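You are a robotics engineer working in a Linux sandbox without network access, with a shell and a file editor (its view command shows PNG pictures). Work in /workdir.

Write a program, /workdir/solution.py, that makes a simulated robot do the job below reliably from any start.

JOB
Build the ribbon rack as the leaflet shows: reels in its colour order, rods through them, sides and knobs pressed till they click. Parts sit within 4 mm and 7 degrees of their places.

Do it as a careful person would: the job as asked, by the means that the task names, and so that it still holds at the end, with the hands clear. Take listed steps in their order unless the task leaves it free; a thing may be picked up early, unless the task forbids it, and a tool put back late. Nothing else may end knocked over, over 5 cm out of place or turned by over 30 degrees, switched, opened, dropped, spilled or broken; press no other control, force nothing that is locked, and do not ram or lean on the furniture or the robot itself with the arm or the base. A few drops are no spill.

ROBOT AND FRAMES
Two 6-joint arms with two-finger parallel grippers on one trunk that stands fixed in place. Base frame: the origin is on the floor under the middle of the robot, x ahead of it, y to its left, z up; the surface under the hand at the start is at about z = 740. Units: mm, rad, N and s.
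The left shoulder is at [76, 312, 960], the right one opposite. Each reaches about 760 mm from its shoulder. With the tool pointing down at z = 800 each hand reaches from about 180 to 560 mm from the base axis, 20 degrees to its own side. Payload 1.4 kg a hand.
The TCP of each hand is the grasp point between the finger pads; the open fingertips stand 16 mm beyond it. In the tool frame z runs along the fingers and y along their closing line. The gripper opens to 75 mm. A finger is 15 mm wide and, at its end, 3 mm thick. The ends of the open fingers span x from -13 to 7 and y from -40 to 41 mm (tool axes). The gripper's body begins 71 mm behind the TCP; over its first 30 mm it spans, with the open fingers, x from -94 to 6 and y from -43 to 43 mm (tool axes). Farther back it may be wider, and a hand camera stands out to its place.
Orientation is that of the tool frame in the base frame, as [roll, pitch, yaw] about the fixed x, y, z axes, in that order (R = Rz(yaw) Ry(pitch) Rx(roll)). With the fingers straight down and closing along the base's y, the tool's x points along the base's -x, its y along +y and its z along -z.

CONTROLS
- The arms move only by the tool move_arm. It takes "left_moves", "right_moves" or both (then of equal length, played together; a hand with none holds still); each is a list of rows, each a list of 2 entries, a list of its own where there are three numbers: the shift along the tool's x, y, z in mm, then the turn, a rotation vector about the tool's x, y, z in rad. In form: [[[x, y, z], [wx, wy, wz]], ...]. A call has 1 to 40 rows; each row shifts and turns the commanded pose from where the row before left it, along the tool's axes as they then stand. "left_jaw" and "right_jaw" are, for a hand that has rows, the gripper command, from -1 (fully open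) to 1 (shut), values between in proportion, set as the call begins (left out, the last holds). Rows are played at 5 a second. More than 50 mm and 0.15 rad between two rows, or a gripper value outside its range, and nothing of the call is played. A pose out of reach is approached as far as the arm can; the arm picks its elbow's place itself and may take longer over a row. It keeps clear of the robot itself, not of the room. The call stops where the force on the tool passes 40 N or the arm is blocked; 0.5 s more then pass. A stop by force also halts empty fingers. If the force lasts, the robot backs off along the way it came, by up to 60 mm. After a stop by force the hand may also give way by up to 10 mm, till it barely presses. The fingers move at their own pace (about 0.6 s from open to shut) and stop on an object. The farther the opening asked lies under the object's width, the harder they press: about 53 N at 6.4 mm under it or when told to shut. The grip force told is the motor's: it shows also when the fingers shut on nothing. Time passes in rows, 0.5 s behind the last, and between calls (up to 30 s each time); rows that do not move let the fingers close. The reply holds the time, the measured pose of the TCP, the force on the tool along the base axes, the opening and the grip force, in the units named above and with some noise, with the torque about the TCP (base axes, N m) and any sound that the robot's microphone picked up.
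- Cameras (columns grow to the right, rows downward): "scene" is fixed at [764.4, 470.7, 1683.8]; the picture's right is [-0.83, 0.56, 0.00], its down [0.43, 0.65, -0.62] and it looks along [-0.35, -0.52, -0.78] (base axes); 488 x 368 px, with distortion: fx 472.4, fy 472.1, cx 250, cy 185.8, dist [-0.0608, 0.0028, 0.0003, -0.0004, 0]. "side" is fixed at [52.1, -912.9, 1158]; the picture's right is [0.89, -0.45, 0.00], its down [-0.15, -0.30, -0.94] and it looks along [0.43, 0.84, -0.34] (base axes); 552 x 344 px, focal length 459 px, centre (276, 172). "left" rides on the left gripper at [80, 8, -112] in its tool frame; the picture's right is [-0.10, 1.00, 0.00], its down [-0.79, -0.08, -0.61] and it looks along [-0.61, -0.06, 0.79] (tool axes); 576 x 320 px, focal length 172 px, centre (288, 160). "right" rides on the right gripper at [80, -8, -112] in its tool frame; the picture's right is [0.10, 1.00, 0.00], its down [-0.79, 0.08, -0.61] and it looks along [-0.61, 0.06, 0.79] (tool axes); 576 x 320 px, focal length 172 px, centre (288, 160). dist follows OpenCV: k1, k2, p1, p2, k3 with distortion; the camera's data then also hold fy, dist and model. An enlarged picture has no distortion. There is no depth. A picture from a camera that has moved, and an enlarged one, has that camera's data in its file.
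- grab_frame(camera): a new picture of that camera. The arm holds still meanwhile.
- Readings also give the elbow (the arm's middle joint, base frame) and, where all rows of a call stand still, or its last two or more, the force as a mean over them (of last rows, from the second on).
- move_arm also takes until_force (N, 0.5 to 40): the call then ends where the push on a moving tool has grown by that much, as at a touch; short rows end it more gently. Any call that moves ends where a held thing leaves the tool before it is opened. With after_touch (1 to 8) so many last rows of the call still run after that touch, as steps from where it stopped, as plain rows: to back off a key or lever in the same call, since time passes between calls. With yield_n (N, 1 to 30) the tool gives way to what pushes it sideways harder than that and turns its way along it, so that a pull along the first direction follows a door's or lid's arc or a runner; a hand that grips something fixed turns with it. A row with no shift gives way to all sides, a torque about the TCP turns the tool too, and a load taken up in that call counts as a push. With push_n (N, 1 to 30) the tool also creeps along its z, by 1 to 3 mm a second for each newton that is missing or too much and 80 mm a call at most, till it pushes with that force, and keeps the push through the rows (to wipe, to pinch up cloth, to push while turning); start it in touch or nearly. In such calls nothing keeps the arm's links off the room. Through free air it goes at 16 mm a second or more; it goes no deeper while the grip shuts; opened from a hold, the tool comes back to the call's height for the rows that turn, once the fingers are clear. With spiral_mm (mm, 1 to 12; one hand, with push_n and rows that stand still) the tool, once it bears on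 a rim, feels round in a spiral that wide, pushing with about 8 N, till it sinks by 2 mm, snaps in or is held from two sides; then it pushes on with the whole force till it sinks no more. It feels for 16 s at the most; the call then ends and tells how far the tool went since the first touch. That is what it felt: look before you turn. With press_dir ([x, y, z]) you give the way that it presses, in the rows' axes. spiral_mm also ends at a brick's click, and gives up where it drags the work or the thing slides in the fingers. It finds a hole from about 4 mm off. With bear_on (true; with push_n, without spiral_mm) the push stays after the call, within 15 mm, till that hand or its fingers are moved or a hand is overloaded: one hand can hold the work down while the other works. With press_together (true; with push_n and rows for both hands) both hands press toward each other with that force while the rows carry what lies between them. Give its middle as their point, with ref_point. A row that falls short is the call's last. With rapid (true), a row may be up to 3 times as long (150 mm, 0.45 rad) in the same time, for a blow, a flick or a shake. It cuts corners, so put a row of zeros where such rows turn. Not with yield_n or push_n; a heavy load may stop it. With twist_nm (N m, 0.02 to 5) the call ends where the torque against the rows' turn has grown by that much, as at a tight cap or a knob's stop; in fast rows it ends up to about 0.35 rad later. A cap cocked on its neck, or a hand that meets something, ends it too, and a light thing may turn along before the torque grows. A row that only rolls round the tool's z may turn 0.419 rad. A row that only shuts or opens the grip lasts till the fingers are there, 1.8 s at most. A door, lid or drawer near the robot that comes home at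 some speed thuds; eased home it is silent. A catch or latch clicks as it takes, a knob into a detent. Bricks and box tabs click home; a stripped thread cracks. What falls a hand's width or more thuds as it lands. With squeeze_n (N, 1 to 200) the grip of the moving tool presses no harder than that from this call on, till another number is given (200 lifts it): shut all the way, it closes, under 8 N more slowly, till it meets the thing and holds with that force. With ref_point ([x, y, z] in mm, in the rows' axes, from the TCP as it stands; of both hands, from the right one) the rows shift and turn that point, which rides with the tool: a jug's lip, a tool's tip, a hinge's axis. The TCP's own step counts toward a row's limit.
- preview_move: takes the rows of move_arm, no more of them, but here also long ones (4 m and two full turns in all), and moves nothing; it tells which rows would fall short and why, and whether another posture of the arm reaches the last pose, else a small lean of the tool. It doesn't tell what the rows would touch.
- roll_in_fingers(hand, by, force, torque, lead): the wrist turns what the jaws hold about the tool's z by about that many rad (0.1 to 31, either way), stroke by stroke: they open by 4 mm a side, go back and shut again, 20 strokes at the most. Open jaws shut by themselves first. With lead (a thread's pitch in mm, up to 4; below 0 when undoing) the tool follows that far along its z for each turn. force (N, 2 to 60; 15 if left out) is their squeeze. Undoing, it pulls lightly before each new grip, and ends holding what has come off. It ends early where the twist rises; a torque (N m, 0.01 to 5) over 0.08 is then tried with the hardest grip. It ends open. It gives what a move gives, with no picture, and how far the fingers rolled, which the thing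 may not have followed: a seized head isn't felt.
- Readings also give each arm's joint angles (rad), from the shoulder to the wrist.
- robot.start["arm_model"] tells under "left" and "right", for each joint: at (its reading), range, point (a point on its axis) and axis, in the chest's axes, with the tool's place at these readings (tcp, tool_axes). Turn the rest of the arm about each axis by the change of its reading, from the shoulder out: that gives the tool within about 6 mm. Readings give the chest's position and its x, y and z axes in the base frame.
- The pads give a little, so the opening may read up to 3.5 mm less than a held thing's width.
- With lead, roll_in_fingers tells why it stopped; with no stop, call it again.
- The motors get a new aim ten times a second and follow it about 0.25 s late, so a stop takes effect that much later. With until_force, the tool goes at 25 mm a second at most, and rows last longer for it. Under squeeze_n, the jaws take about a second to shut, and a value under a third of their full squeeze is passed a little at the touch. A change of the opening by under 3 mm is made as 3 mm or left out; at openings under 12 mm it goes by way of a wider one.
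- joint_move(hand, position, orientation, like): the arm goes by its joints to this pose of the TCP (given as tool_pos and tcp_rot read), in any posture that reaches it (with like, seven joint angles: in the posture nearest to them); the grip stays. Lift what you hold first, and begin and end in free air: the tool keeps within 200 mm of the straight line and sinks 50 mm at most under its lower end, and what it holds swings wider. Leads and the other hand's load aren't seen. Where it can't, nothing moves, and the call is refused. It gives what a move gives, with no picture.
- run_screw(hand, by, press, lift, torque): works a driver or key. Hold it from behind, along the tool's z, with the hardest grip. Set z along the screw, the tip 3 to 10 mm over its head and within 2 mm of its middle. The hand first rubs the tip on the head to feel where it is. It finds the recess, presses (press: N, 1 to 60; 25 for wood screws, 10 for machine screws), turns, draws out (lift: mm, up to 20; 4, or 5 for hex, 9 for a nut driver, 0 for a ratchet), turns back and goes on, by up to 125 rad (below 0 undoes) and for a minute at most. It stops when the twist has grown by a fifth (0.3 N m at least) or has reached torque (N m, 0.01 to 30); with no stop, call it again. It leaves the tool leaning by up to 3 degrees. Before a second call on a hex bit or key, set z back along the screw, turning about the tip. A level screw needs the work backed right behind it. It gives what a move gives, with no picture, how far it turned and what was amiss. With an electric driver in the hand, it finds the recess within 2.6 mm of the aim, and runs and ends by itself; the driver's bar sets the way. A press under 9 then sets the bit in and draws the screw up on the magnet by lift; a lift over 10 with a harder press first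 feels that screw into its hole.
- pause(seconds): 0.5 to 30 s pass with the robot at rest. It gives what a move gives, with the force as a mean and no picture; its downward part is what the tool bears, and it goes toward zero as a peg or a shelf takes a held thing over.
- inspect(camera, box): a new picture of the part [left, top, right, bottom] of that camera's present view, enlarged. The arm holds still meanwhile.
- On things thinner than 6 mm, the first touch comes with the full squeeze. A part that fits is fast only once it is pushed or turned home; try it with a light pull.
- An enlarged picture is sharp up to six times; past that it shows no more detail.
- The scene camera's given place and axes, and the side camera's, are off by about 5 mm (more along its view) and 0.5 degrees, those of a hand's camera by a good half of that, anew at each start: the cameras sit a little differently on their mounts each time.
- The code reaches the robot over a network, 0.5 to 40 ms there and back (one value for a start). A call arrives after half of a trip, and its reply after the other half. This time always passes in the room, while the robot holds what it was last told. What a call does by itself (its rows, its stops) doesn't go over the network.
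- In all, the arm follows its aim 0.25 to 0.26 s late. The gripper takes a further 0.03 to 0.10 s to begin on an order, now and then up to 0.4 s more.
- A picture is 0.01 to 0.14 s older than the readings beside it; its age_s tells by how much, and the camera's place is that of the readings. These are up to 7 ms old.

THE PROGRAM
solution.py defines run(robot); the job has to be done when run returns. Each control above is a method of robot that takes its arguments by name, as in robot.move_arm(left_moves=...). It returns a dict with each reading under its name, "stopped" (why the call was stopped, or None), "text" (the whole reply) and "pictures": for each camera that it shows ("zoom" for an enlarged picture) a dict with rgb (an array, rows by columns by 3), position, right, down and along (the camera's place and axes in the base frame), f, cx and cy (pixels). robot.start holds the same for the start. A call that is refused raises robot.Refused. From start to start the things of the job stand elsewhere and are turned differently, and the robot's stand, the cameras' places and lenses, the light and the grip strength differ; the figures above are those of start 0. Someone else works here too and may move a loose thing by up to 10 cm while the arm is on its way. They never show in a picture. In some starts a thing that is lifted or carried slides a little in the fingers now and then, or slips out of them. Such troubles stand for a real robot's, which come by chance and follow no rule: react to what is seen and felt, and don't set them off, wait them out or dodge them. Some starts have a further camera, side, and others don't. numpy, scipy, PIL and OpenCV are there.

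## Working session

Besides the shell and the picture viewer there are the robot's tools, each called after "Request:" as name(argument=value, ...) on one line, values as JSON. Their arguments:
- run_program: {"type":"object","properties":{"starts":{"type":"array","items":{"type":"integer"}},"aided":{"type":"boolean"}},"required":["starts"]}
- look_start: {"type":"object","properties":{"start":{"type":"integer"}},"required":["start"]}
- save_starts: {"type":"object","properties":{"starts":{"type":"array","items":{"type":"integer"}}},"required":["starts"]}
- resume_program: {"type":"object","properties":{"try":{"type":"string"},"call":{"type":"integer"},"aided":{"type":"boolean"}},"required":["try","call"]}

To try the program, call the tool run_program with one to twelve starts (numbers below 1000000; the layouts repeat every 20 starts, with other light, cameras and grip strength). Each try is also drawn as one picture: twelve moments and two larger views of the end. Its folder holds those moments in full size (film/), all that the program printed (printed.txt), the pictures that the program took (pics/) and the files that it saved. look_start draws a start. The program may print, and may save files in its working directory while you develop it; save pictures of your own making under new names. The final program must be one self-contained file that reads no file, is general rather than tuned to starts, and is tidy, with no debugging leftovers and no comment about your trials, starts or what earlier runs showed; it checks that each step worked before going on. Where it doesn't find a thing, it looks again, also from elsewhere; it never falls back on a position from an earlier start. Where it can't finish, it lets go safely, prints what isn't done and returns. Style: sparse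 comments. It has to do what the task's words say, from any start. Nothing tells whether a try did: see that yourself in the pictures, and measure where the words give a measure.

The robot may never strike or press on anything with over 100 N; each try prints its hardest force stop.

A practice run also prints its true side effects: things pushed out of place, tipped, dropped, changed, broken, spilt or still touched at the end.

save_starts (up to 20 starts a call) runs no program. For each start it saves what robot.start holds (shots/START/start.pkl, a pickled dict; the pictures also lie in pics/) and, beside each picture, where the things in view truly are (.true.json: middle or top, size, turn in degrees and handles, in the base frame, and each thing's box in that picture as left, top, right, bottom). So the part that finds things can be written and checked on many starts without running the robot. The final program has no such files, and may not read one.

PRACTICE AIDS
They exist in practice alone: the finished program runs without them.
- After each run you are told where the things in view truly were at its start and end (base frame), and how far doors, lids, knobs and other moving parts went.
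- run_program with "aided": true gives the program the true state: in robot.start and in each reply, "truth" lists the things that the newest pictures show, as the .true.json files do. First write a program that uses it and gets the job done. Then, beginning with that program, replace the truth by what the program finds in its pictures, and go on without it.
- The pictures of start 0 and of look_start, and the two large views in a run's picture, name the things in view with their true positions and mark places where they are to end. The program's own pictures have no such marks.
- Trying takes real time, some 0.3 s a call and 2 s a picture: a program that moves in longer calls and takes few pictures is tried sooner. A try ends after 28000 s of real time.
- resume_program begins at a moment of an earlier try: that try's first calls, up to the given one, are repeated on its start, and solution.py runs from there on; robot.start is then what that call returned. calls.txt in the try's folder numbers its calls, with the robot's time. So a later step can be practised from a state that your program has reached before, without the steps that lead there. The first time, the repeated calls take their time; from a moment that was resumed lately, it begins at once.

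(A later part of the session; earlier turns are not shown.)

```bash
cd /workdir && cat src/a_math.py src/c_kit.py src/c_kit2.py src/e_chain.py; cat lg.sh sm.sh ov.sh go.sh; cat hooks.py
```

```text
import contextlib
import copy
import itertools
from collections import Counter, namedtuple

import cv2
import numpy as np
from scipy.spatial import ConvexHull
from scipy.spatial.transform import Rotation

EX, EY, EZ = np.eye(3)
RANDOM = np.random.default_rng(0)


def rot(v):
    v = np.asarray(v, float)
    return cv2.Rodrigues(v)[0] if v.ndim == 1 else Rotation.from_rotvec(v.reshape(-1, 3)).as_matrix().reshape(v.shape + (3,))


def rotvec(R):
    return Rotation.from_matrix(R).as_rotvec()


def unit(v):
    v = np.asarray(v, float)
    return v / (np.linalg.norm(v, axis=-1, keepdims=True) + 1e-12)


def norm(v):
    return float(np.linalg.norm(v))


def pose(p=(0, 0, 0), R=np.eye(3)):
    T = np.zeros(np.broadcast_shapes(np.shape(p)[:-1], np.shape(R)[:-2]) + (4, 4))
    T[..., :3, :3], T[..., :3, 3], T[..., 3, 3] = R, p, 1
    return T


def turn(axis, degrees):
    return pose(R=rot(np.multiply.outer(np.radians(degrees), axis)))


def inv(T):
    return np.linalg.inv(T)


def apply(T, X):
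    return np.asarray(X, float) @ T[:3, :3].T + T[:3, 3]


def nudged(T, d):
    """T shifted by d[:3] and turned about its own origin by d[3:], both in the outer frame."""
    d = np.asarray(d, float)
    return pose(T[..., :3, 3] + d[..., :3], rot(d[..., 3:]) @ T[..., :3, :3] if d.shape[-1] > 3 else T[..., :3, :3])


def gap(A, B):
    """The nudge that takes A to B."""
    return np.concatenate([B[..., :3, 3] - A[..., :3, 3], rotvec(B[..., :3, :3] @ A[..., :3, :3].swapaxes(-1, -2))], -1)


def lever(offset):
    """Turns a nudge about one point into the same nudge about the point `offset` farther."""
    A = np.eye(6)
    A[:3, 3:] = np.cross(offset, np.eye(3))
    return A


def swing(a, b):
    """The least rotation that takes direction a to direction b."""
    c = np.cross(unit(a), unit(b))
    return rot(unit(c) * np.arctan2(norm(c), unit(a) @ unit(b)))


def lattice(*axes):
    return np.stack(np.meshgrid(*axes, indexing="ij"), -1).reshape(-1, len(axes))
# The kit's drawing. Its frame lies on the mat, under the middle of the rack; the label faces -x.
MAT, TABLE, BLOCK = (118, 129, 128), (187, 163, 112), (143, 126, 92)
WALNUT, OAK, WHITE, BORE = (109, 84, 65), (181, 134, 81), (210, 206, 198), (95, 92, 88)
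SHADOW, PLASTIC = (45, 30, 20), (38, 38, 38)
RIBBON = dict(red=(198, 65, 58), orange=(199, 117, 48), yellow=(218, 193, 59), green=(73, 135, 69),
              teal=(65, 166, 147), blue=(64, 100, 164), purple=(113, 76, 140), pink=(190, 122, 128))
MAT_X, MAT_Y, GRID = (-115, 185), (-430, 430), 20
DECK, ROW, PITCH, SIDE_Y, AXLE, SIDE_TOP = 18.0, 45.0, 26.45, 61.1, 45.2, 89.6
HEAD_Y, KNOB_Y, RAIL_Z = 67.0, -77.0, 95.4
CRADLES = dict(red=(115, -165), blue=(115, -235), purple=(-45, -165), green=(-45, -235),
               teal=(115, 165), yellow=(115, 235), orange=(-45, 165), pink=(-45, 235))
STORE_X = 35


def mat_solids():
    s = [box(MAT_X, MAT_Y, (-10, 0), MAT), box((-3000, 3000), (-3000, 3000), (-40, -10), TABLE, edges=False)]
    for x, y in CRADLES.values():
        s += [box((x + k * 16.7, x + k * 24.7), (y - 10.7, y + 10.7), (0, 7.1), BLOCK) for k in (-1, 1)]
    for g in (-1, 1):
        s.append(box((131, 159), (g * 36, g * 44), (0, 7.7), BLOCK))
        for k in (-1, 1):
            s.append(box((STORE_X + k * 9, STORE_X + k * 14), (g * 190, g * 210), (0, 3.7), BLOCK))
            s.append(box((STORE_X - 35, STORE_X + 35), (g * 375 + k * 6.6, g * 375 + k * 11.6), (0, 11.7), BLOCK))
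            s += [box((x - 4, x + 4), (g * 305 + k * 5.7, g * 305 + k * 10.5), (0, 18.8), BLOCK) for x in (-15, 85)]
    return s


def base_solids():
    s = [box((-91.7, 84.7), (-84.7, 84.7), (0, DECK - 0.1), WALNUT),
         box((-89, -73.7), (-40, 40), (DECK - 1, DECK + 0.2), (235, 232, 220))]
    for g in (-1, 1):
        x = g * ROW
        s.append(box((-40.6, 40.6), (g * 54.8, g * 67.4), (DECK - 1, DECK + 0.05), SHADOW))
        s += [box((x + k * 19.8, x + k * 24.9), (-54.3, 54.3), (DECK, DECK + 7.9), WALNUT) for k in (-1, 1)]
        s += [box((x - 19.8, x + 19.8), (k * PITCH - 1.5, k * PITCH + 1.5), (DECK, DECK + 7.9), WALNUT) for k in range(-2, 3)]
    return s


def reel_solids(colour):
    return [cylinder(1, (-10.7, -9.5), 27, WHITE), cylinder(1, (9.5, 10.7), 27, WHITE),
            cylinder(1, (-9.5, 9.5), 26.6, colour), cylinder(1, (-10.75, 10.75), 23, colour),
            cylinder(1, (-10.8, 10.8), 10.5, WHITE), cylinder(1, (-10.85, 10.85), 7.8, BORE)]


def side_solids():
    """Origin at the middle of the shoulder that comes to lie on the deck."""
    top = SIDE_TOP - DECK
    holes = [cylinder(1, (-5.9, 5.9), 5.7, (90, 60, 32), at=(g * ROW, 0, AXLE - DECK)) for g in (-1, 1)]
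    return [box((-71.7, 71.7), (-5.85, 5.85), (0, top - 0.2), OAK), box((-40, 40), (-5.85, 5.85), (-12.3, 0), OAK),
            cylinder(2, (top - 0.2, top + 10.4), 4, OAK)] + holes


def rod_solids():
    """Origin under the head; the tip points along -y."""
    return [cylinder(1, (1.5, 14.5), 11.1, OAK), cylinder(1, (0, 16), 9.3, OAK), cylinder(1, (-144, 0), 4.95, OAK),
            cylinder(1, (-148, -144), 3.3, OAK, edges=False)]


def knob_solids():
    """The hole opens toward +y."""
    return [cylinder(1, (-8.3, 9.9), 11, WALNUT), cylinder(1, (-10, -8.3), 9.2, WALNUT), cylinder(1, (9, 9.95), 5.1, SHADOW)]


def rail_solids():
    holes = [cylinder(2, (-5.8, 5.8), 4.65, SHADOW, at=(0, g * SIDE_Y, 0)) for g in (-1, 1)]
    return [box((-10.75, 10.75), (-75.7, 75.7), (-5.75, 5.75), WALNUT)] + holes


def kit_bodies():
    """Every part where the kit stores it."""
    bodies = [Body("mat", mat_solids(), pose()), Body("base", base_solids(), pose()),
              Body("rail", rail_solids(), pose((145, 0, 14)))]
    bodies += [Body(c + " reel", reel_solids(RIBBON[c]), pose((x, y, 27)), "reel") for c, (x, y) in CRADLES.items()]
    for word, g in (("left", 1), ("right", -1)):
        bodies += [Body(word + " side", side_solids(), pose((STORE_X, g * 375, 12.5)), "side"),
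                   Body(word + " rod", rod_solids(), pose((STORE_X - 66, g * 305, 19), rot(EZ * np.pi / 2)), "rod"),
                   Body(word + " knob", knob_solids(), pose((STORE_X, g * 200, 10.8)), "knob")]
    return {b.name: b for b in bodies}
def finger_solids(sign):
    """One finger in the tool's axes, its pad at y = 0."""
    def piece(*levels, **kw):
        return hull([(x, sign * y, z) for z, back, outer in levels for x in (back, 6.5) for y in (0, outer)], PLASTIC, **kw)
    fin = [(x, sign * y, z) for x, z, outer in ((-50, -30, 8), (-50, -57, 20), (-94, -45, 12), (-94, -57, 14)) for y in (0, outer)]
    return [piece((16, -5, 2.2), (-12, -30, 7.3)), piece((-12, -30, 7.3), (-30, -52, 14), (-52, -52, 23.5)),
            piece((-52, -52, 23.5), (-76, -48, 23.5), edges=False), hull(fin, PLASTIC, edges=False)]


def palm_solids():
    return [box((-94, 7), (-43, 43), (-92, -64), PLASTIC, edges=False),
            cylinder(2, (-200, -92), 32, PLASTIC, at=(-44, 0, 0), edges=False)]


def camera_solids(y):
    cube = lattice((-14, 14), (-14, 14), (-26, 2)) @ rot(-0.66 * EY).T + (80, y, -112)
    stick = [(x, y + dy, z + dz) for x, z in ((-14, -150), (85, -130)) for dy in (-8, 8) for dz in (-9, 9)]
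    return [hull(cube, PLASTIC, edges=False), hull(stick, PLASTIC, edges=False)]
class Chain:
    """An arm's kinematics, for one posture or a stack of them."""

    def __init__(self, model, chest):
        self.used = [i for i, a in enumerate(model["axis"]) if norm(a) > 0.5]
        self.at, self.range = (np.array(model[k], float)[self.used] for k in ("at", "range"))
        self.axis = unit(np.array(model["axis"], float)[self.used] @ chest[:3, :3].T)
        self.point = apply(chest, np.array(model["point"], float)[self.used])
        self.cross = np.cross(np.eye(3), self.axis[:, None])
        R = Rotation.from_matrix(np.array(model["tool_axes"], float).T).as_matrix()
        self.tool = chest @ pose(model["tcp"], R)

    def forward(self, q):
        """The tool's pose, its Jacobian and the joints' places."""
        a = (q - self.at)[..., None, None]
        turns = np.eye(3) + np.sin(a) * self.cross + (1 - np.cos(a)) * (self.cross @ self.cross)
        R, p = np.eye(3), np.zeros(3)
        axes, points = np.zeros((2,) + q.shape + (3,))
        for i in range(6):
            axes[..., i, :], points[..., i, :] = R @ self.axis[i], R @ self.point[i] + p
            R = R @ turns[..., i, :, :]
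            p = points[..., i, :] - R @ self.point[i]
        T = pose(p, R) @ self.tool
        J = np.concatenate([np.cross(axes, T[..., None, :3, 3] - points), axes], -1)
        return T, J.swapaxes(-1, -2), points

    def bent(self, T):
        """A half-bent posture that faces T."""
        a, b = self.point[3] - self.point[0], T[..., :3, 3] - self.point[0]
        bearing = np.arctan2(a[0] * b[..., 1] - a[1] * b[..., 0], a[0] * b[..., 0] + a[1] * b[..., 1])
        q = np.zeros(bearing.shape + (6,)) + (0, 0.7, 1.5, 0.6, np.pi / 2, 0)
        q[..., 0] = self.at[0] + bearing * self.axis[0, 2]
        return q

    def inverse(self, T, q=None):
        """Joint angles for T, from the posture q on, and whether they reach it."""
        q = self.bent(T) if q is None else np.broadcast_to(q, T.shape[:-2] + (6,))
        scale = np.array([1, 1, 1, 250, 250, 250.0])
        for _ in range(25):
            now, J, _ = self.forward(q)
            e, Jt = gap(now, T) * scale, J.swapaxes(-1, -2) * scale
            miss = np.linalg.norm(e, axis=-1)
            if miss.max() < 0.02:
                break
            damping = (1 + 20 * miss)[..., None, None] * np.eye(6)
            step = np.linalg.solve(Jt @ Jt.swapaxes(-1, -2) + damping, Jt @ e[..., None])[..., 0]
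            q = np.clip(q + step / np.maximum(1, np.abs(step).max(-1, keepdims=True) / 0.6), *self.range.T)
        return q, miss < 0.5

    def weight(self, q):
        """Roughly the torque of the arm's own weight on each joint."""
        T, J, points = self.forward(q)
        hand = T[..., :3, 3] - 130 * T[..., :3, 2] - 44 * T[..., :3, 0]
        torque = np.zeros(q.shape)
        for last, mass, at in ((2, 1.4, points[..., 1:3, :].mean(-2)), (3, 1.0, points[..., 2:4, :].mean(-2)),
                               (4, 0.5, points[..., 3, :]), (6, 1.0, hand)):
            torque[..., :last] -= 0.0098 * mass * np.cross(J[..., 3:, :].swapaxes(-1, -2), at[..., None, :] - points)[..., :last, 2]
        return torque
#!/bin/bash
# lg.sh RUN [from call] [to call] [width]
awk -v a=${2:-0} -v b=${3:-99999} '{ if (match($0,/#[0-9]+/)) n=substr($0,RSTART+1,RLENGTH-1)+0; if (n>=a && n<=b) print }' /workdir/runs/$1/log.txt | sed 's/  */ /g; s/\[ /[/g; s/ look / /; s/ ag 0\./ ./; s/-0\.0/0/g; s/\.0\b//g' | grep -v "^ glide x1 miss\|~~~\|\^\^\^\|^ jaws\|CHECKPOINT" | cut -c1-${4:-170}
#!/bin/bash
# sm.sh NNN: summary of a batch
for d in /workdir/runs/$1_*; do echo "== $(basename $d) $(grep -c CHECKPOINT $d/log.txt) ck"; grep -h "SNAG\|TRUTH\|Error\|END\|FOUND\|found\|FAILED\|move_arm.*\(left the\|thud\|stopped\)" $d/log.txt | sed 's/  */ /g; s/\[ /[/g' | cut -c1-${3:-170} | head -${2:-25}; done
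#!/bin/bash
# ov.sh RUN cols scale pic...
r=$1; c=$2; s=$3; shift 3; python3 /workdir/mont.py /workdir/v/a.png $c $s $(for p in "$@"; do echo /workdir/runs/$r/ov/$p.jpg; done)
#!/bin/bash
# go.sh [run call [code]]: dev build, resumed from that checkpoint if given
cd /workdir
if [ -n "$1" ]; then python3 - "$@" > /tmp/ck.py <<'P'
import sys; print("RESUME = %r" % (("/workdir/runs/" + sys.argv[1], int(sys.argv[2]), *sys.argv[3:]),))
P
python3 build.py z hooks.py /tmp/ck.py; else python3 build.py z hooks.py; fi
cd /tmp && python3 -c "exec(compile(open('/workdir/solution.py').read(),'s','exec'))"
import os, pickle, sys, time, traceback
np.set_printoptions(suppress=True, linewidth=200, precision=1, floatmode="fixed")
LOG = open("log.txt", "w"); SPENT = {}; N = dict(call=0, pic=0, depth=0, snags=[], off={}, truth=[])
def say(*a): print("  " * N["depth"] + " ".join(str(x) for x in a), file=LOG, flush=True)
DUMP = open("dump.pkl", "wb")
def dump(*a): pickle.dump(a, DUMP); DUMP.flush()
def tname(b): return dict(reel=b.name.split()[0] + " ribbon reel", side="rack side", rod="rod", knob="rod knob", rail="top rail", base="rack base")[b.kind]
def truth_of(b):
    tr = [t for t in N["truth"] if t["name"] == tname(b)]
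    if tr and "kit" in N:
        t = min(tr, key=lambda t: norm(np.array(t["centre"]) - N["kit"] - b.centre)); return np.array(t["centre"]) - N["kit"] - b.centre, t, len(tr)
def watch():
    job = N.get("job")
    for b in job.parts.values() if job else ():
        got = b.name != "mat" and truth_of(b)
        if got and (got[2] == 2 or b.kind in ("reel", "rail", "base")):
            d = got[0] * (norm(got[0]) > 6)
            if norm(d - N["off"].get(b.name, 0)) > 5: say("TRUTH", b.name, "off by", got[0], "at", got[0] + b.centre, "yaw", got[1].get("yaw"), "tilt", got[1].get("tilt")); N["off"][b.name] = d
class Counted:
    def __init__(self, robot): self.robot, self.start, self.Refused = robot, robot.start, robot.Refused
    def __getattr__(self, name):
        def f(**kw):
            N["call"] += 1
            t0 = time.time(); r = getattr(self.robot, name)(**kw); SPENT[name] = SPENT.get(name, 0) + time.time() - t0; N["t"] = r.get("t", N.get("t"))
            N["reply"] = r
            dump("call", N["call"], name, {k: v for k, v in kw.items() if "moves" not in k}, {k: {c: {a: b for a, b in p.items() if a != "rgb"} for c, p in v.items()} if k == "pictures" else v for k, v in r.items() if k != "pictures" or name in ("inspect", "grab_frame")})
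            if name in ("inspect", "grab_frame"): N["truth"] = r.get("truth") or []; watch()
            extra = [l for l in r["text"].split("\n") if l and not l.startswith(("t:", "left_", "right_", "chest", "left joints", "right joints"))]
            if name not in ("inspect", "grab_frame") and extra: say("#%d" % N["call"], name, "|".join(extra)[:300])
            return r
        return f
def overlay(view, E):
    im = cv2.resize(view.rgb, None, fx=2, fy=2, interpolation=cv2.INTER_CUBIC)
    if len(E.uv):
        X, r, w, J = E.residuals(1.5)
        for p, t, ww, rg in zip(view.project(X)[0], E.tangent, w, E.ridge):
            q = (p + 0.5) * 2 - 0.5
            cv2.line(im, tuple(((q - 2 * t) * 16).astype(int)), tuple(((q + 2 * t) * 16).astype(int)), ((0, 255, 255) if rg else (0, 255, 0)) if ww > 0.3 else (255, 0, 0), 1, cv2.LINE_AA, 4)
    return im
def six(d): return "%s %s" % (d[:3], np.degrees(d[3:]))
def wrap(name, fn, cls=Job):
    old = getattr(cls, name); setattr(cls, name, lambda self, *a, **k: fn(old, self, *a, **k))
_fit = fit
def fit(views, *a, **k):
    out = _fit(views, *a, **k); N["last"] = out[0]; return out
def shot(tag):
    N["pic"] += 1; os.makedirs("ov", exist_ok=True); sets = N["last"]
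    for E, k in zip(sets, ("", "b", "c")): cv2.imwrite("ov/%03d%s.jpg" % (N["pic"], k), overlay(E.view, E)[..., ::-1], [cv2.IMWRITE_JPEG_QUALITY, 70])
    return "%s p%d ag %.2f" % (tag, N["pic"], agreement(sets))
def lean(b):
    R = b.T[:3, :3]
    if b.kind in ("reel", "rod", "knob"): return np.degrees(np.arcsin(np.clip(R[:, 1] * np.sign(R[1, 1]), -1, 1)))[[2, 0]] * (1, -1)
    return np.degrees(rotvec(R if R[0, 0] > 0 else R @ rot(np.pi * EZ)))
def h_look(old, self, arm, loose=(), *a, **k):
    T0 = arm.tool; B0 = {b: (arm.grip if b is arm.load else b.T) for b in [*dict(loose), self.base]}
    try: seen = old(self, arm, loose, *a, **k)
    except Snag: say(shot("LOOK FAILED " + arm.name[0])); raise
    out = [shot("#%d look %s" % (N["call"], arm.name[0])), "d%.1f b%.2f" % (norm(T0[:3, 3] - arm.tool[:3, 3]), seen[self.base])]
    for b, T in B0.items():
        if b is self.base and norm(b.at - T[:3, 3]) < 1: continue
        out += ["| %.2f" % seen[b] if b is not self.base else "| base", self.in_rack(b) if b is arm.load else b.at, "r", lean(b)]
        if b is arm.load: out += ["slip %.1f" % np.degrees(gap(T, arm.grip)[4])] + ["tip %s" % self.in_rack(b, (0, -148, 0))] * (b.kind == "rod")
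        got = truth_of(b)
        if got and norm(got[0]) > 2: out += ["err", got[0]]
    say(*out)
    return seen
def h_move(name):
    def f(old, self, arm, goal, *a, **k):
        c = N["call"]; r = old(self, arm, goal, *a, **k); goal = a[-1] if a and name == "glide" else goal
        say(name, "x%d" % (N["call"] - c), "miss", six(gap(goal, arm.tool))) if N["call"] > c else 0; return r
    return f
def h_step(name):
    def f(old, self, *a, **k):
        say("#%d t%.0f" % (N["call"], N.get("t", 0)), name, *[getattr(x, "name") for x in a if hasattr(x, "name")], *["%s cost %.1f w%.0f z%s rest %s" % (x.arm.name, x.cost, x.width, x.tool[:3, 2], None if x.rest is None else x.rest[:2, 3]) for x in a if isinstance(x, Carry)]); N["depth"] += 1
        try: r = old(self, *a, **k)
        except Snag as e:
            if not hasattr(e, "told"): say("SNAG", e); N["snags"].append(str(e)); e.told = 1
            raise
        finally: N["depth"] -= 1
        if name == "find": say(shot("found" if r else "NOT FOUND"), a[0].centre, lean(a[0]), (truth_of(a[0]) or [None])[0])
        if name == "find_in_hand": say(shot("slid" if r else "same"), (truth_of(a[0].load) or [None])[0])
        if name in ("install", "prepare"): checkpoint(self, a[0].name if a else "ready")
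        return r
    return f
def h_seat(old, self, arm):
    m = arm.mount; old(self, arm); say(shot("mount"), six(gap(m, arm.mount)))
def h_jaws(old, self, arm, *a, **k):
    old(self, arm, *a, **k); a[0] or say("jaws", arm.name[0], arm.opening)
def h_missing(old, self):
    r = old(self); r and say(shot("missing"), {b.name: round(v, 2) for b, v in r.items()}); return r
def h_play(old, self, aims, free=True, **k):
    try: return old(self, aims, free, **k)
    finally:
        if sys._getframe(2).f_code.co_name == "press": say("push", *["%s F %s at %s" % (a.name, a.force, a.tool[:3, 3]) for a in aims])
_refit = refit
def refit(views, bodies, part, starts, *a, **k):
    r = _refit(views, bodies, part, starts, *a, **k); say("refit %.2f" % r, part.centre, lean(part), len(views), "views"); return r
wrap("look", h_look); wrap("seat_camera", h_seat); wrap("jaws", h_jaws); wrap("missing", h_missing); wrap("play", h_play)
for n in ("glide", "settle", "steer"): wrap(n, h_move(n))
for n in dir(Job):
    if n in ("wake", "pick", "put_down", "shed", "find", "find_in_hand", "recover", "install", "prepare", "wind_up") or n.startswith(("set_", "press")): wrap(n, h_step(n))
def state_of(job):
    keep = lambda o, skip: {k: v for k, v in vars(o).items() if k not in skip}
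    names = lambda bs: [b.name for b in bs]
    state = dict(arms=[dict(keep(a, ("chain", "fingers", "palm", "links", "load")), load=a.load and a.load.name) for a in job.arms],
                 parts={n: b.T for n, b in job.parts.items()}, call=N["call"], pic=N["pic"], scene=job.scene.T, kit=N.get("kit"),
                 lists={k: names(getattr(job, k)) for k in ("built", "lost", "moved", "suspects")}, shares={b.name: v for b, v in job.shares.items()},
                 carry=job.carry and (job.carry.cost, job.carry.arm.name, job.carry.width, job.carry.tool, job.carry.rest))
    return state
def h_dump(name):
    def f(old, self, *a, **k):
        short = lambda x: ("arm", x.name) if isinstance(x, Arm) else ("part", x.name) if isinstance(x, Body) else {b.name: v for b, v in x.items()} if isinstance(x, dict) else None if isinstance(x, list) else x
        dump("state", N["call"], name, [short(x) for x in a], k, state_of(self)); return old(self, *a, **k)
    return f
for n in ("look", "look_held", "find_in_hand", "find", "missing", "fetch", "put_down", "hover"): wrap(n, h_dump(n))
_note = Arm.note_drag
def note_drag(self): dump("drag", N["call"], self.name, self.aim, self.q, self.heading, self.run, self.drag(self.q), self.chain.weight(self.q)); _note(self)
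Arm.note_drag = note_drag
def checkpoint(job, tag):
    state = state_of(job)
    if not os.path.exists("ck_start.pkl"): pickle.dump(job.robot.start, open("ck_start.pkl", "wb"))
    pickle.dump(state, open("ck_%d.pkl" % N["call"], "wb")); say("CHECKPOINT", tag, "call", N["call"])
def restore(robot, run, call):
    state = pickle.load(open("%s/ck_%d.pkl" % (run, call), "rb")); robot.start = pickle.load(open(run + "/ck_start.pkl", "rb"))
    job = Job(robot); job.scene.T = state["scene"]; N.update(call=call, kit=state["kit"])
    for n, T in state["parts"].items(): job.parts[n].T = T
    for a, s in zip(job.arms, state["arms"]): vars(a).update({k: v for k, v in s.items() if k != "drag"}, load=s["load"] and job.parts[s["load"]])
    for k, v in state["lists"].items(): setattr(job, k, type(getattr(job, k))(job.parts[n] for n in v))
    job.shares = {job.parts[n]: v for n, v in state["shares"].items()}
    if state["carry"]: job.carry = Carry(state["carry"][0], job.arms[state["carry"][1] == "right"], *state["carry"][2:])
    return job
def h_recover(old, self):
    checkpoint(self, "before recover"); return old(self)
wrap("recover", h_recover)
_init = Job.__init__
def __init(self, robot):
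    _init(self, robot); N["job"] = self
    for t in robot.start.get("truth") or []:
        if t["name"] == "rack base" and "kit" not in N: N["kit"] = np.array(t["centre"]) * (1, 1, 0) + (3.5, 0, 750)
Job.__init__ = __init
_run = run
def run(robot):
    t0 = time.time(); robot = Counted(robot)
    try:
        if "RESUME" in globals():
            job = restore(robot, *RESUME[:2])
            if len(RESUME) > 2: exec(RESUME[2])
            else: job.persist(job.recover) if job.lost or job.suspects or any(a.load for a in job.arms) else 0; job.build(); job.wind_up()
        else: _run(robot)
    except Exception: say(traceback.format_exc()); print("CRASH")
    say("END took", round(time.time() - t0), "cpu", round(time.process_time()), {k: round(v) for k, v in SPENT.items()}, N.get("t"), N["call"], N["snags"])
```

```bash
cd /workdir && ./lg.sh 030_start77 610 700 200 | head -90
```

```text
 #610 t930 pick right rod right cost 8.7 w22 z[0.7 0 -0.7] rest [-95 267.8]
 #614 r p182 .64 d1.1 b0.85 | 0.70 [-31.6 -304.8 19] r [0 89.9]
 #616 r p183 .58 d0.4 b0.74 | 0.58 [-30.3 -304.7 18.9] r [0 89.9]
 settle x3 miss [0.5 0.3 0.9] [0.1 -0.3 0]
 #622 r p184 .57 d0.3 b0.77 | 0.53 [-32.1 -304.3 19] r [0.9 -88.5] slip -0.7 tip [115.9 -301.8 21.2] err [-0.5 -2.4 -0.7]
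 #623 t961 put_down right
 #625 r p185 .70 d2.2 b0.81 | 0.41 [-98.1 264.2 35.7] r [3 87] slip 0.3 tip [49.7 263.4 27.8]
 #625 t970 find_in_hand right
 refit 0.62 [-30.7 266 34.4] [2.1 87.8] 2 views
 refit 0.77 [-31.1 264.9 33.8] [2.8 86.8] 2 views
 slid p186 .01 [2 2.7 0.1]
 #630 r p187 .68 d1.1 b0.81 | 0.52 [-98.3 264.7 36] r [2.6 86.9] slip -0.4 tip [49.5 260.5 29.1] err [1.3 2 -1.2]
 #632 r p188 .72 d0.8 b0.86 | 0.71 [-97.8 267.3 20.6] r [-3.3 -86.7] slip 0.7 tip [49.9 267.4 12]
 settle x1 miss [-0.5 0.4 0.9] [0.4 -0.2 0.2]
 #635 r p189 .71 d0.2 b0.92 | 0.77 [-95.7 269.6 10.2] r [-2.6 -87.4] slip 0.5 tip [52.2 270.7 3.4]
 #638 r p190 .73 d0.7 b0.76 | 0.79 [-95.8 269.1 10.5] r [-2.4 -87.6]
 #638 t982 pick right rod left cost 4.9 w22 z[0.7 0 -0.7] rest None
 #642 l p191 .60 d0.8 b0.64 | 0.65 [-96 268.7 10.4] r [-2.4 -87.6]
 #644 l p192 .49 d0.4 b0.67 | 0.61 [-93 268.9 10.1] r [-2.2 -87.8]
 settle x1 miss [-1.4 0.9 -1.5] [-0.1 0.2 0]
 #648 l p193 .50 d0.4 b0.71 | 0.68 [-93.6 268.9 9.9] r [-2.2 -87.7] slip -0.1 tip [54.2 270.5 4.2]
 #650 r p194 .79 d0.9 b0.76
 #650 t1008 set_rod left
 #653 l p195 .60 d1 b0.57 | 0.73 [-47.9 244 65.2] r [0.3 -0.3] slip 0 tip [-48.6 96 64.6] err [2.9 -0.1 -1.1]
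 #656 l p196 .61 d0.7 b0.52 | 0.72 [-43.8 227.2 43.4] r [0.2 0.3] slip 0 tip [-43.1 79.2 43.1]
 settle x4 miss [0.1 0.8 -1.4] [0.2 0 0]
 #662 l p197 .63 d0.5 b0.57 | 0.73 [-45.1 221.1 43.7] r [0.3 0] slip 0 tip [-45.2 73.1 43]
 #665 l p198 .62 d0.8 b0.53 | 0.72 [-45.5 212.9 44.2] r [0.5 0.1] slip -0.1 tip [-45.4 64.9 43.2] err [1.2 1.6 0.1]
 #668 l p199 .64 d0.8 b0.56 | 0.70 [-44.3 210.6 44.8] r [0.3 0.1] slip -0.2 tip [-44.2 62.6 44.3]
 #671 l p200 .59 d1.4 b0.61 | 0.75 [-46 203.6 46.3] r [0.3 -0.1] slip 0.2 tip [-46.4 55.6 45.7]
 #674 l p201 .60 d0.9 b0.62 | 0.73 [-46.3 183.3 43.6] r [-0.6 0.1] slip -0.8 tip [-45.8 35.3 45.2]
 #677 l p202 .59 d0.1 b0.59 | 0.68 [-44.8 161.2 45.7] r [0 0] slip -0.1 tip [-44.6 13.2 45.8]
 #680 l p203 .61 d0.2 b0.57 | 0.68 [-46.4 140.9 44.6] r [0.1 0] slip -0.2 tip [-46.1 -7.1 44.5]
 #683 l p204 .62 d0.4 b0.56 | 0.63 [-44.6 120 44.3] r [0.4 0.1] slip 0.2 tip [-44.1 -28 43.3]
 #686 l p205 .63 d0.3 b0.57 | 0.53 [-45 98.4 45.4] r [0.1 -0.1] slip 0 tip [-45.3 -49.6 45.2]
 #689 l p206 .62 d0.3 b0.56 | 0.54 [-44.5 90.3 45.3] r [0 -0.1] slip 0 tip [-44.8 -57.7 45.4]
 #692 l p207 .66 d0.6 b0.59 | 0.61 [-44.9 83.9 44.3] r [0.2 -0.2] slip 0 tip [-45.4 -64.1 43.8]
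 #695 l p208 .63 d0.4 b0.60 | 0.37 [-44.4 69.6 44.4] r [1 -0.3] slip 0 tip [-44.9 -78.4 41.9]
#697 t1069 install right knob
 #698 t1069 pick right knob right cost 8.4 w22 z[0 0.3 -1] rest [-90 152.9]
```

```bash
cd /workdir && ./lg.sh 030_start60 484 525 200 | head -60; cat src/d_vision.py
```

```text
 #486 l p143 .56 d0.6 b0.60 | 0.55 [3.3 270.9 9.8] r [-2.2 -45.5] slip 0.2 tip [109.8 373.5 3.9] err [-1.6 -2.1 0.6]
 #488 r p144 .75 d1.4 b0.79
 #488 t778 set_rod left
 #492 l p145 .60 d0.7 b0.64 | 0.76 [-48 242.5 66.8] r [-0.1 0.3] slip -0.3 tip [-47.3 94.5 67.2] err [1 2.2 -1.1]
 #495 l p146 .60 d0.9 b0.59 | 0.59 [-46.8 227.9 43.9] r [0.6 0.4] slip 0.1 tip [-45.8 80 42.4] err [0.5 1.9 -0.3]
 settle x3 miss [0 -0.1 -1.1] [-0.1 -0.2 0]
 #500 l p147 .58 d0.5 b0.59 | 0.54 [-45.4 220.2 43.9] r [-0.2 0.2] slip -0.1 tip [-44.9 72.2 44.4] err [0.4 2 -1.2]
 #503 l p148 .59 d0.8 b0.58 | 0.60 [-46.5 213.4 43.4] r [0.7 0] slip 0.1 tip [-46.5 65.4 41.7] err [0.8 1.8 -0.7]
 #506 l p149 .59 d1.2 b0.58 | 0.61 [-47.2 213.9 42.6] r [0.5 0.3] slip -0.9 tip [-46.3 65.9 41.4]
 #509 l p150 .60 d1.2 b0.58 | 0.63 [-45.8 207.2 47.9] r [0.7 -0.1] slip -0.1 tip [-46 59.2 46.1]
 #512 l p151 .56 d1 b0.61 | 0.67 [-44.8 198.5 46.9] r [0.2 -0.3] slip 0 tip [-45.5 50.5 46.5]
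 #515 l p152 .58 d0.5 b0.63 | 0.69 [-45.2 176.9 44.7] r [-0.2 0.1] slip -0.3 tip [-44.8 28.9 45.2]
 #518 l p153 .59 d0.6 b0.64 | 0.67 [-45.6 156.4 44.9] r [0 0.2] slip -0.3 tip [-44.9 8.4 44.9]
 #521 l p154 .60 d0.5 b0.60 | 0.57 [-45.1 134.1 44.6] r [0 0.1] slip -0.2 tip [-44.8 -13.9 44.7]
 #524 l p155 .60 d0.4 b0.59 | 0.54 [-45.3 112.5 45] r [0.5 0.1] slip 0 tip [-45 -35.5 43.8]
HUE = np.array([[0.4, 0.4, 0.4], [1.5, 0, -1.5], [-1, 2, -1]], np.float32).T


class Eye:
    """A camera pose (x right, y down, z along) that several pictures may share."""

    def __init__(self, T):
        self.T = T


class View:
    def __init__(self, picture, eye):
        self.eye, self.f = eye, float(picture["f"])
        self.centre = np.array([picture["cx"], picture["cy"]], float) - 0.5
        rgb = np.ascontiguousarray(picture["rgb"][..., :3])
        if picture.get("dist") is not None:
            K = np.array([[self.f, 0, self.centre[0]], [0, picture.get("fy", self.f), self.centre[1]], [0, 0, 1]])
            flat = K.copy()
            flat[1, 1] = self.f
            rgb = cv2.undistort(rgb, K, np.array(picture["dist"], float), None, flat)
        self.rgb = rgb
        self.size = np.array(rgb.shape[1::-1])
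        self.tone = cv2.GaussianBlur(tone(rgb), (0, 0), 0.7)

    def project(self, X):
        C = apply(inv(self.eye.T), X)
        return self.centre + self.f * C[..., :2] / np.maximum(C[..., 2:], 1.0), C[..., 2]

    def rays(self, uv):
        d = (np.asarray(uv, float) - self.centre) / self.f
        return np.concatenate([d, np.ones(d.shape[:-1] + (1,))], -1) @ self.eye.T[:3, :3].T

    def inside(self, uv, margin=0):
        return ((uv >= margin) & (uv <= self.size - 1 - margin)).all(-1)


def tone(rgb):
    return np.log(np.asarray(rgb, np.float32) + 25)


def camera_pose(picture):
    R = np.column_stack([picture[k] for k in ("right", "down", "along")])
    return pose(picture["position"], Rotation.from_matrix(R).as_matrix())


def cast(bodies, origin, rays):
    """First hit of each ray: its depth, the solid's running number and its shaded colour."""
    depth, which = np.full(len(rays), np.inf), np.full(len(rays), -1)
    colour = np.zeros((len(rays), 3))
    length = np.linalg.norm(rays, axis=1)
    k = -1
    for body in bodies:
        R = body.T[:3, :3]
        o, d = (origin - body.at) @ R, rays @ R
        mids = np.array([s.mid for s in body.solids]) - o
        reach = np.array([s.reach for s in body.solids])
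        slack = (mids ** 2).sum(1) - reach ** 2
        near = (mids @ d.T >= np.sqrt(np.maximum(slack, 0))[:, None] * length) | (slack < 0)[:, None]
        for s, mask in zip(body.solids, near):
            k += 1
            i = np.flatnonzero(mask)
            if not len(i):
                continue
            slope = d[i] @ s.normals.T + 1e-12
            t = (s.offsets - s.normals @ o) / slope
            entering = np.where(slope < 0, t, -np.inf)
            face = entering.argmax(1)
            enter = entering[np.arange(len(i)), face]
            hit = (enter < np.where(slope > 0, t, np.inf).min(1)) & (enter > 0) & (enter < depth[i])
            i, up = i[hit], s.normals[face[hit]] @ R[2]
            depth[i], which[i] = enter[hit], k
            colour[i] = s.colour * (0.68 + 0.32 * up[:, None])
    return depth, which, colour


class Edges:
    """Visible points of the model's edges in one view, with the change of colour expected across each.

    An edge is `faint` where like colours meet, so that only the light tells which side is the brighter.
    """

    def __init__(self, view, bodies, wanted, spacing=7.0, grid=True):
        self.view, self.bodies = view, bodies
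        eye = view.eye.T[:3, 3]
        parts, k = [], -1
        for b, body in enumerate(bodies):
            local = apply(inv(body.T), eye)
            for s in body.solids:
                k += 1
                if body not in wanted or not s.edges:
                    continue
                uv, z = view.project(apply(body.T, s.mid))
                if z < -s.reach or (z > 2 * s.reach and not view.inside(uv, -2.5 * view.f * s.reach / z)):
                    continue
                P, D = s.outline(local, max(1.0, spacing * max(norm(local - s.mid), 80) / view.f))
                parts.append((P, D, np.full(len(P), b), np.full(len(P), k), np.zeros(len(P), bool)))
            if body.name == "mat" and body in wanted and grid:
                P, D = grid_marks()
                first = k + 1 - len(body.solids)
                parts.append((P, D, np.full(len(P), b), np.full(len(P), first), np.ones(len(P), bool)))
        parts.append((np.zeros((0, 3)), np.zeros((0, 3)), np.zeros(0, int), np.zeros(0, int), np.zeros(0, bool)))
        self.P, self.D, self.body, self.solid, self.ridge = (np.concatenate(c) for c in zip(*parts))
        X, D = self.world()
        self.uv, z = view.project(X)
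        t = view.project(X + 0.1 * D)[0] - self.uv
        self.tangent = unit(t)
        self.normal = self.tangent[:, ::-1] * [1, -1]
        self.z = z
        across = np.abs((unit(X - eye) * np.cross(D, EZ)).sum(1))
        fine = view.f / np.maximum(z, 1) * np.sqrt(np.maximum(1 - across ** 2, 0)) > 0.75
        slant = np.linalg.norm(t, axis=1) * 10 * z / view.f
        sparse = slant > np.where(self.ridge, 0.25, 0.05 + 0.2 * (np.arange(len(z)) * 0.618 % 1))
        self.keep((z > 20) & view.inside(self.uv, 4) & sparse & (fine | ~self.ridge))
        wide = np.where(self.ridge, 3.0, 1.1)[:, None] * self.normal
        n = len(self.uv)
        depth, which, colour = cast(bodies, eye, view.rays(np.vstack([self.uv - wide, self.uv + wide])))
        own = (which.reshape(2, n) == self.solid)
        clear = ((depth.reshape(2, n) > self.z - 2.0 - 6 * self.z / view.f) | (own & ~own.all(0))).all(0)
        change = tone(colour[n:]) - tone(colour[:n])
        self.change = np.where(self.ridge[:, None], 0.1, change)
        self.faint = ~self.ridge & (np.linalg.norm(change, axis=1) < 0.22)
        self.change[self.faint] = 0.25
        inner = self.faint & (np.abs(np.diff(np.minimum(depth, 1e5).reshape(2, n), axis=0)[0]) < 4 + 12 * self.z / view.f)
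        outline = own.any(0) & clear & (which.reshape(2, n) >= 0).all(0)
        self.keep(np.where(self.ridge, own.all(0), outline & ~(inner | self.faint & own.all(0))))

    def keep(self, mask):
        for name, value in list(vars(self).items()):
            if isinstance(value, np.ndarray):
                setattr(self, name, value[mask])

    def world(self):
        T = np.array([b.T for b in self.bodies])[self.body]
        return np.einsum("nij,nj->ni", T[:, :3, :3], self.P) + T[:, :3, 3], np.einsum("nij,nj->ni", T[:, :3, :3], self.D)

    def search(self, reach):
        """How well the picture answers at each whole offset along the normals, and the best three spots."""
        n = len(self.uv)
        self.answer = np.zeros((n, 2 * reach + 3))
        self.spots, self.strength = np.zeros((n, 3)), np.zeros((n, 3))
        if not n:
            return
        offsets = np.arange(-reach - 3, reach + 4)
        line = self.uv[:, None] + offsets[:, None] * self.normal[:, None]
        profile = np.zeros((n, len(offsets), 3))
        for along in (-2.0, -0.7, 0.7, 2.0):
            at = (line + along * self.tangent[:, None]).astype(np.float32)
            profile += cv2.remap(self.view.tone, at[..., 0], at[..., 1], cv2.INTER_LINEAR, borderMode=cv2.BORDER_REPLICATE) / 4
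        step = profile[:, 3:-1] - profile[:, 1:-3]
        crest = np.minimum(profile[:, 2:-2] - profile[:, :-4], profile[:, 2:-2] - profile[:, 4:]).mean(2)
        bend = (profile[:, 2:-2] - (profile[:, :-4] + profile[:, 4:]) / 2).mean(2)
        size = np.linalg.norm(self.change, axis=1)[:, None]
        fit = np.einsum("nkc,nc->nk", step, self.change) / size
        fit[self.faint] = np.abs(fit[self.faint])
        alike = np.clip((fit / (np.linalg.norm(step, axis=2) + 1e-6) - 0.45) / 0.35, 0, 1)
        ridge = self.ridge[:, None]
        raw = np.where(ridge, bend, fit)
        self.answer = np.where(ridge, np.clip(crest / 0.035, 0, 1) * (crest < 0.3),
                               np.clip(fit / (0.1 + 0.22 * size), 0, 1) * alike)
        a, b, c = raw[:, :-2], raw[:, 1:-1], raw[:, 2:]
        peak = np.where((b > a) & (b >= c) & (self.answer[:, 1:-1] > 0.3), self.answer[:, 1:-1] + 0.3 * np.tanh(b), 0)
        best = np.argsort(-peak, axis=1)[:, :3]
        fine = np.arange(-reach, reach + 1) + 0.5 * (a - c) / np.minimum(a - 2 * b + c, -1e-9) * (peak > 0)
        self.spots = np.take_along_axis(fine, best, 1)
        self.strength = np.minimum(np.take_along_axis(peak, best, 1), 1)

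    def residuals(self, scale):
        """Distance to the likeliest spot, its weight, and its slope with respect to a shift of the point."""
        X = self.world()[0]
        uv, z = self.view.project(X)
        miss = self.spots - ((uv - self.uv) * self.normal).sum(1)[:, None]
        weight = self.strength / (1 + (miss / scale) ** 2) ** 2
        pick = weight.argmax(1)[:, None]
        flat = (uv - self.view.centre) / self.view.f
        slope = np.column_stack([self.normal, -(self.normal * flat).sum(1)]) * (self.view.f / z)[:, None]
        return X, np.take_along_axis(miss, pick, 1)[:, 0], np.take_along_axis(weight, pick, 1)[:, 0], slope @ self.view.eye.T[:3, :3].T


def grid_marks():
    xs, ys = (np.arange(lo + GRID, hi, GRID) for lo, hi in (MAT_X, MAT_Y))
    a = [(x, y + k * GRID, 0) for x in xs for y in ys[:-1] for k in (0.3, 0.7)]
    b = [(x + k * GRID, y, 0) for x in xs[:-1] for y in ys for k in (0.3, 0.7)]
    return np.array(a + b), np.array([EY] * len(a) + [EX] * len(b))
```

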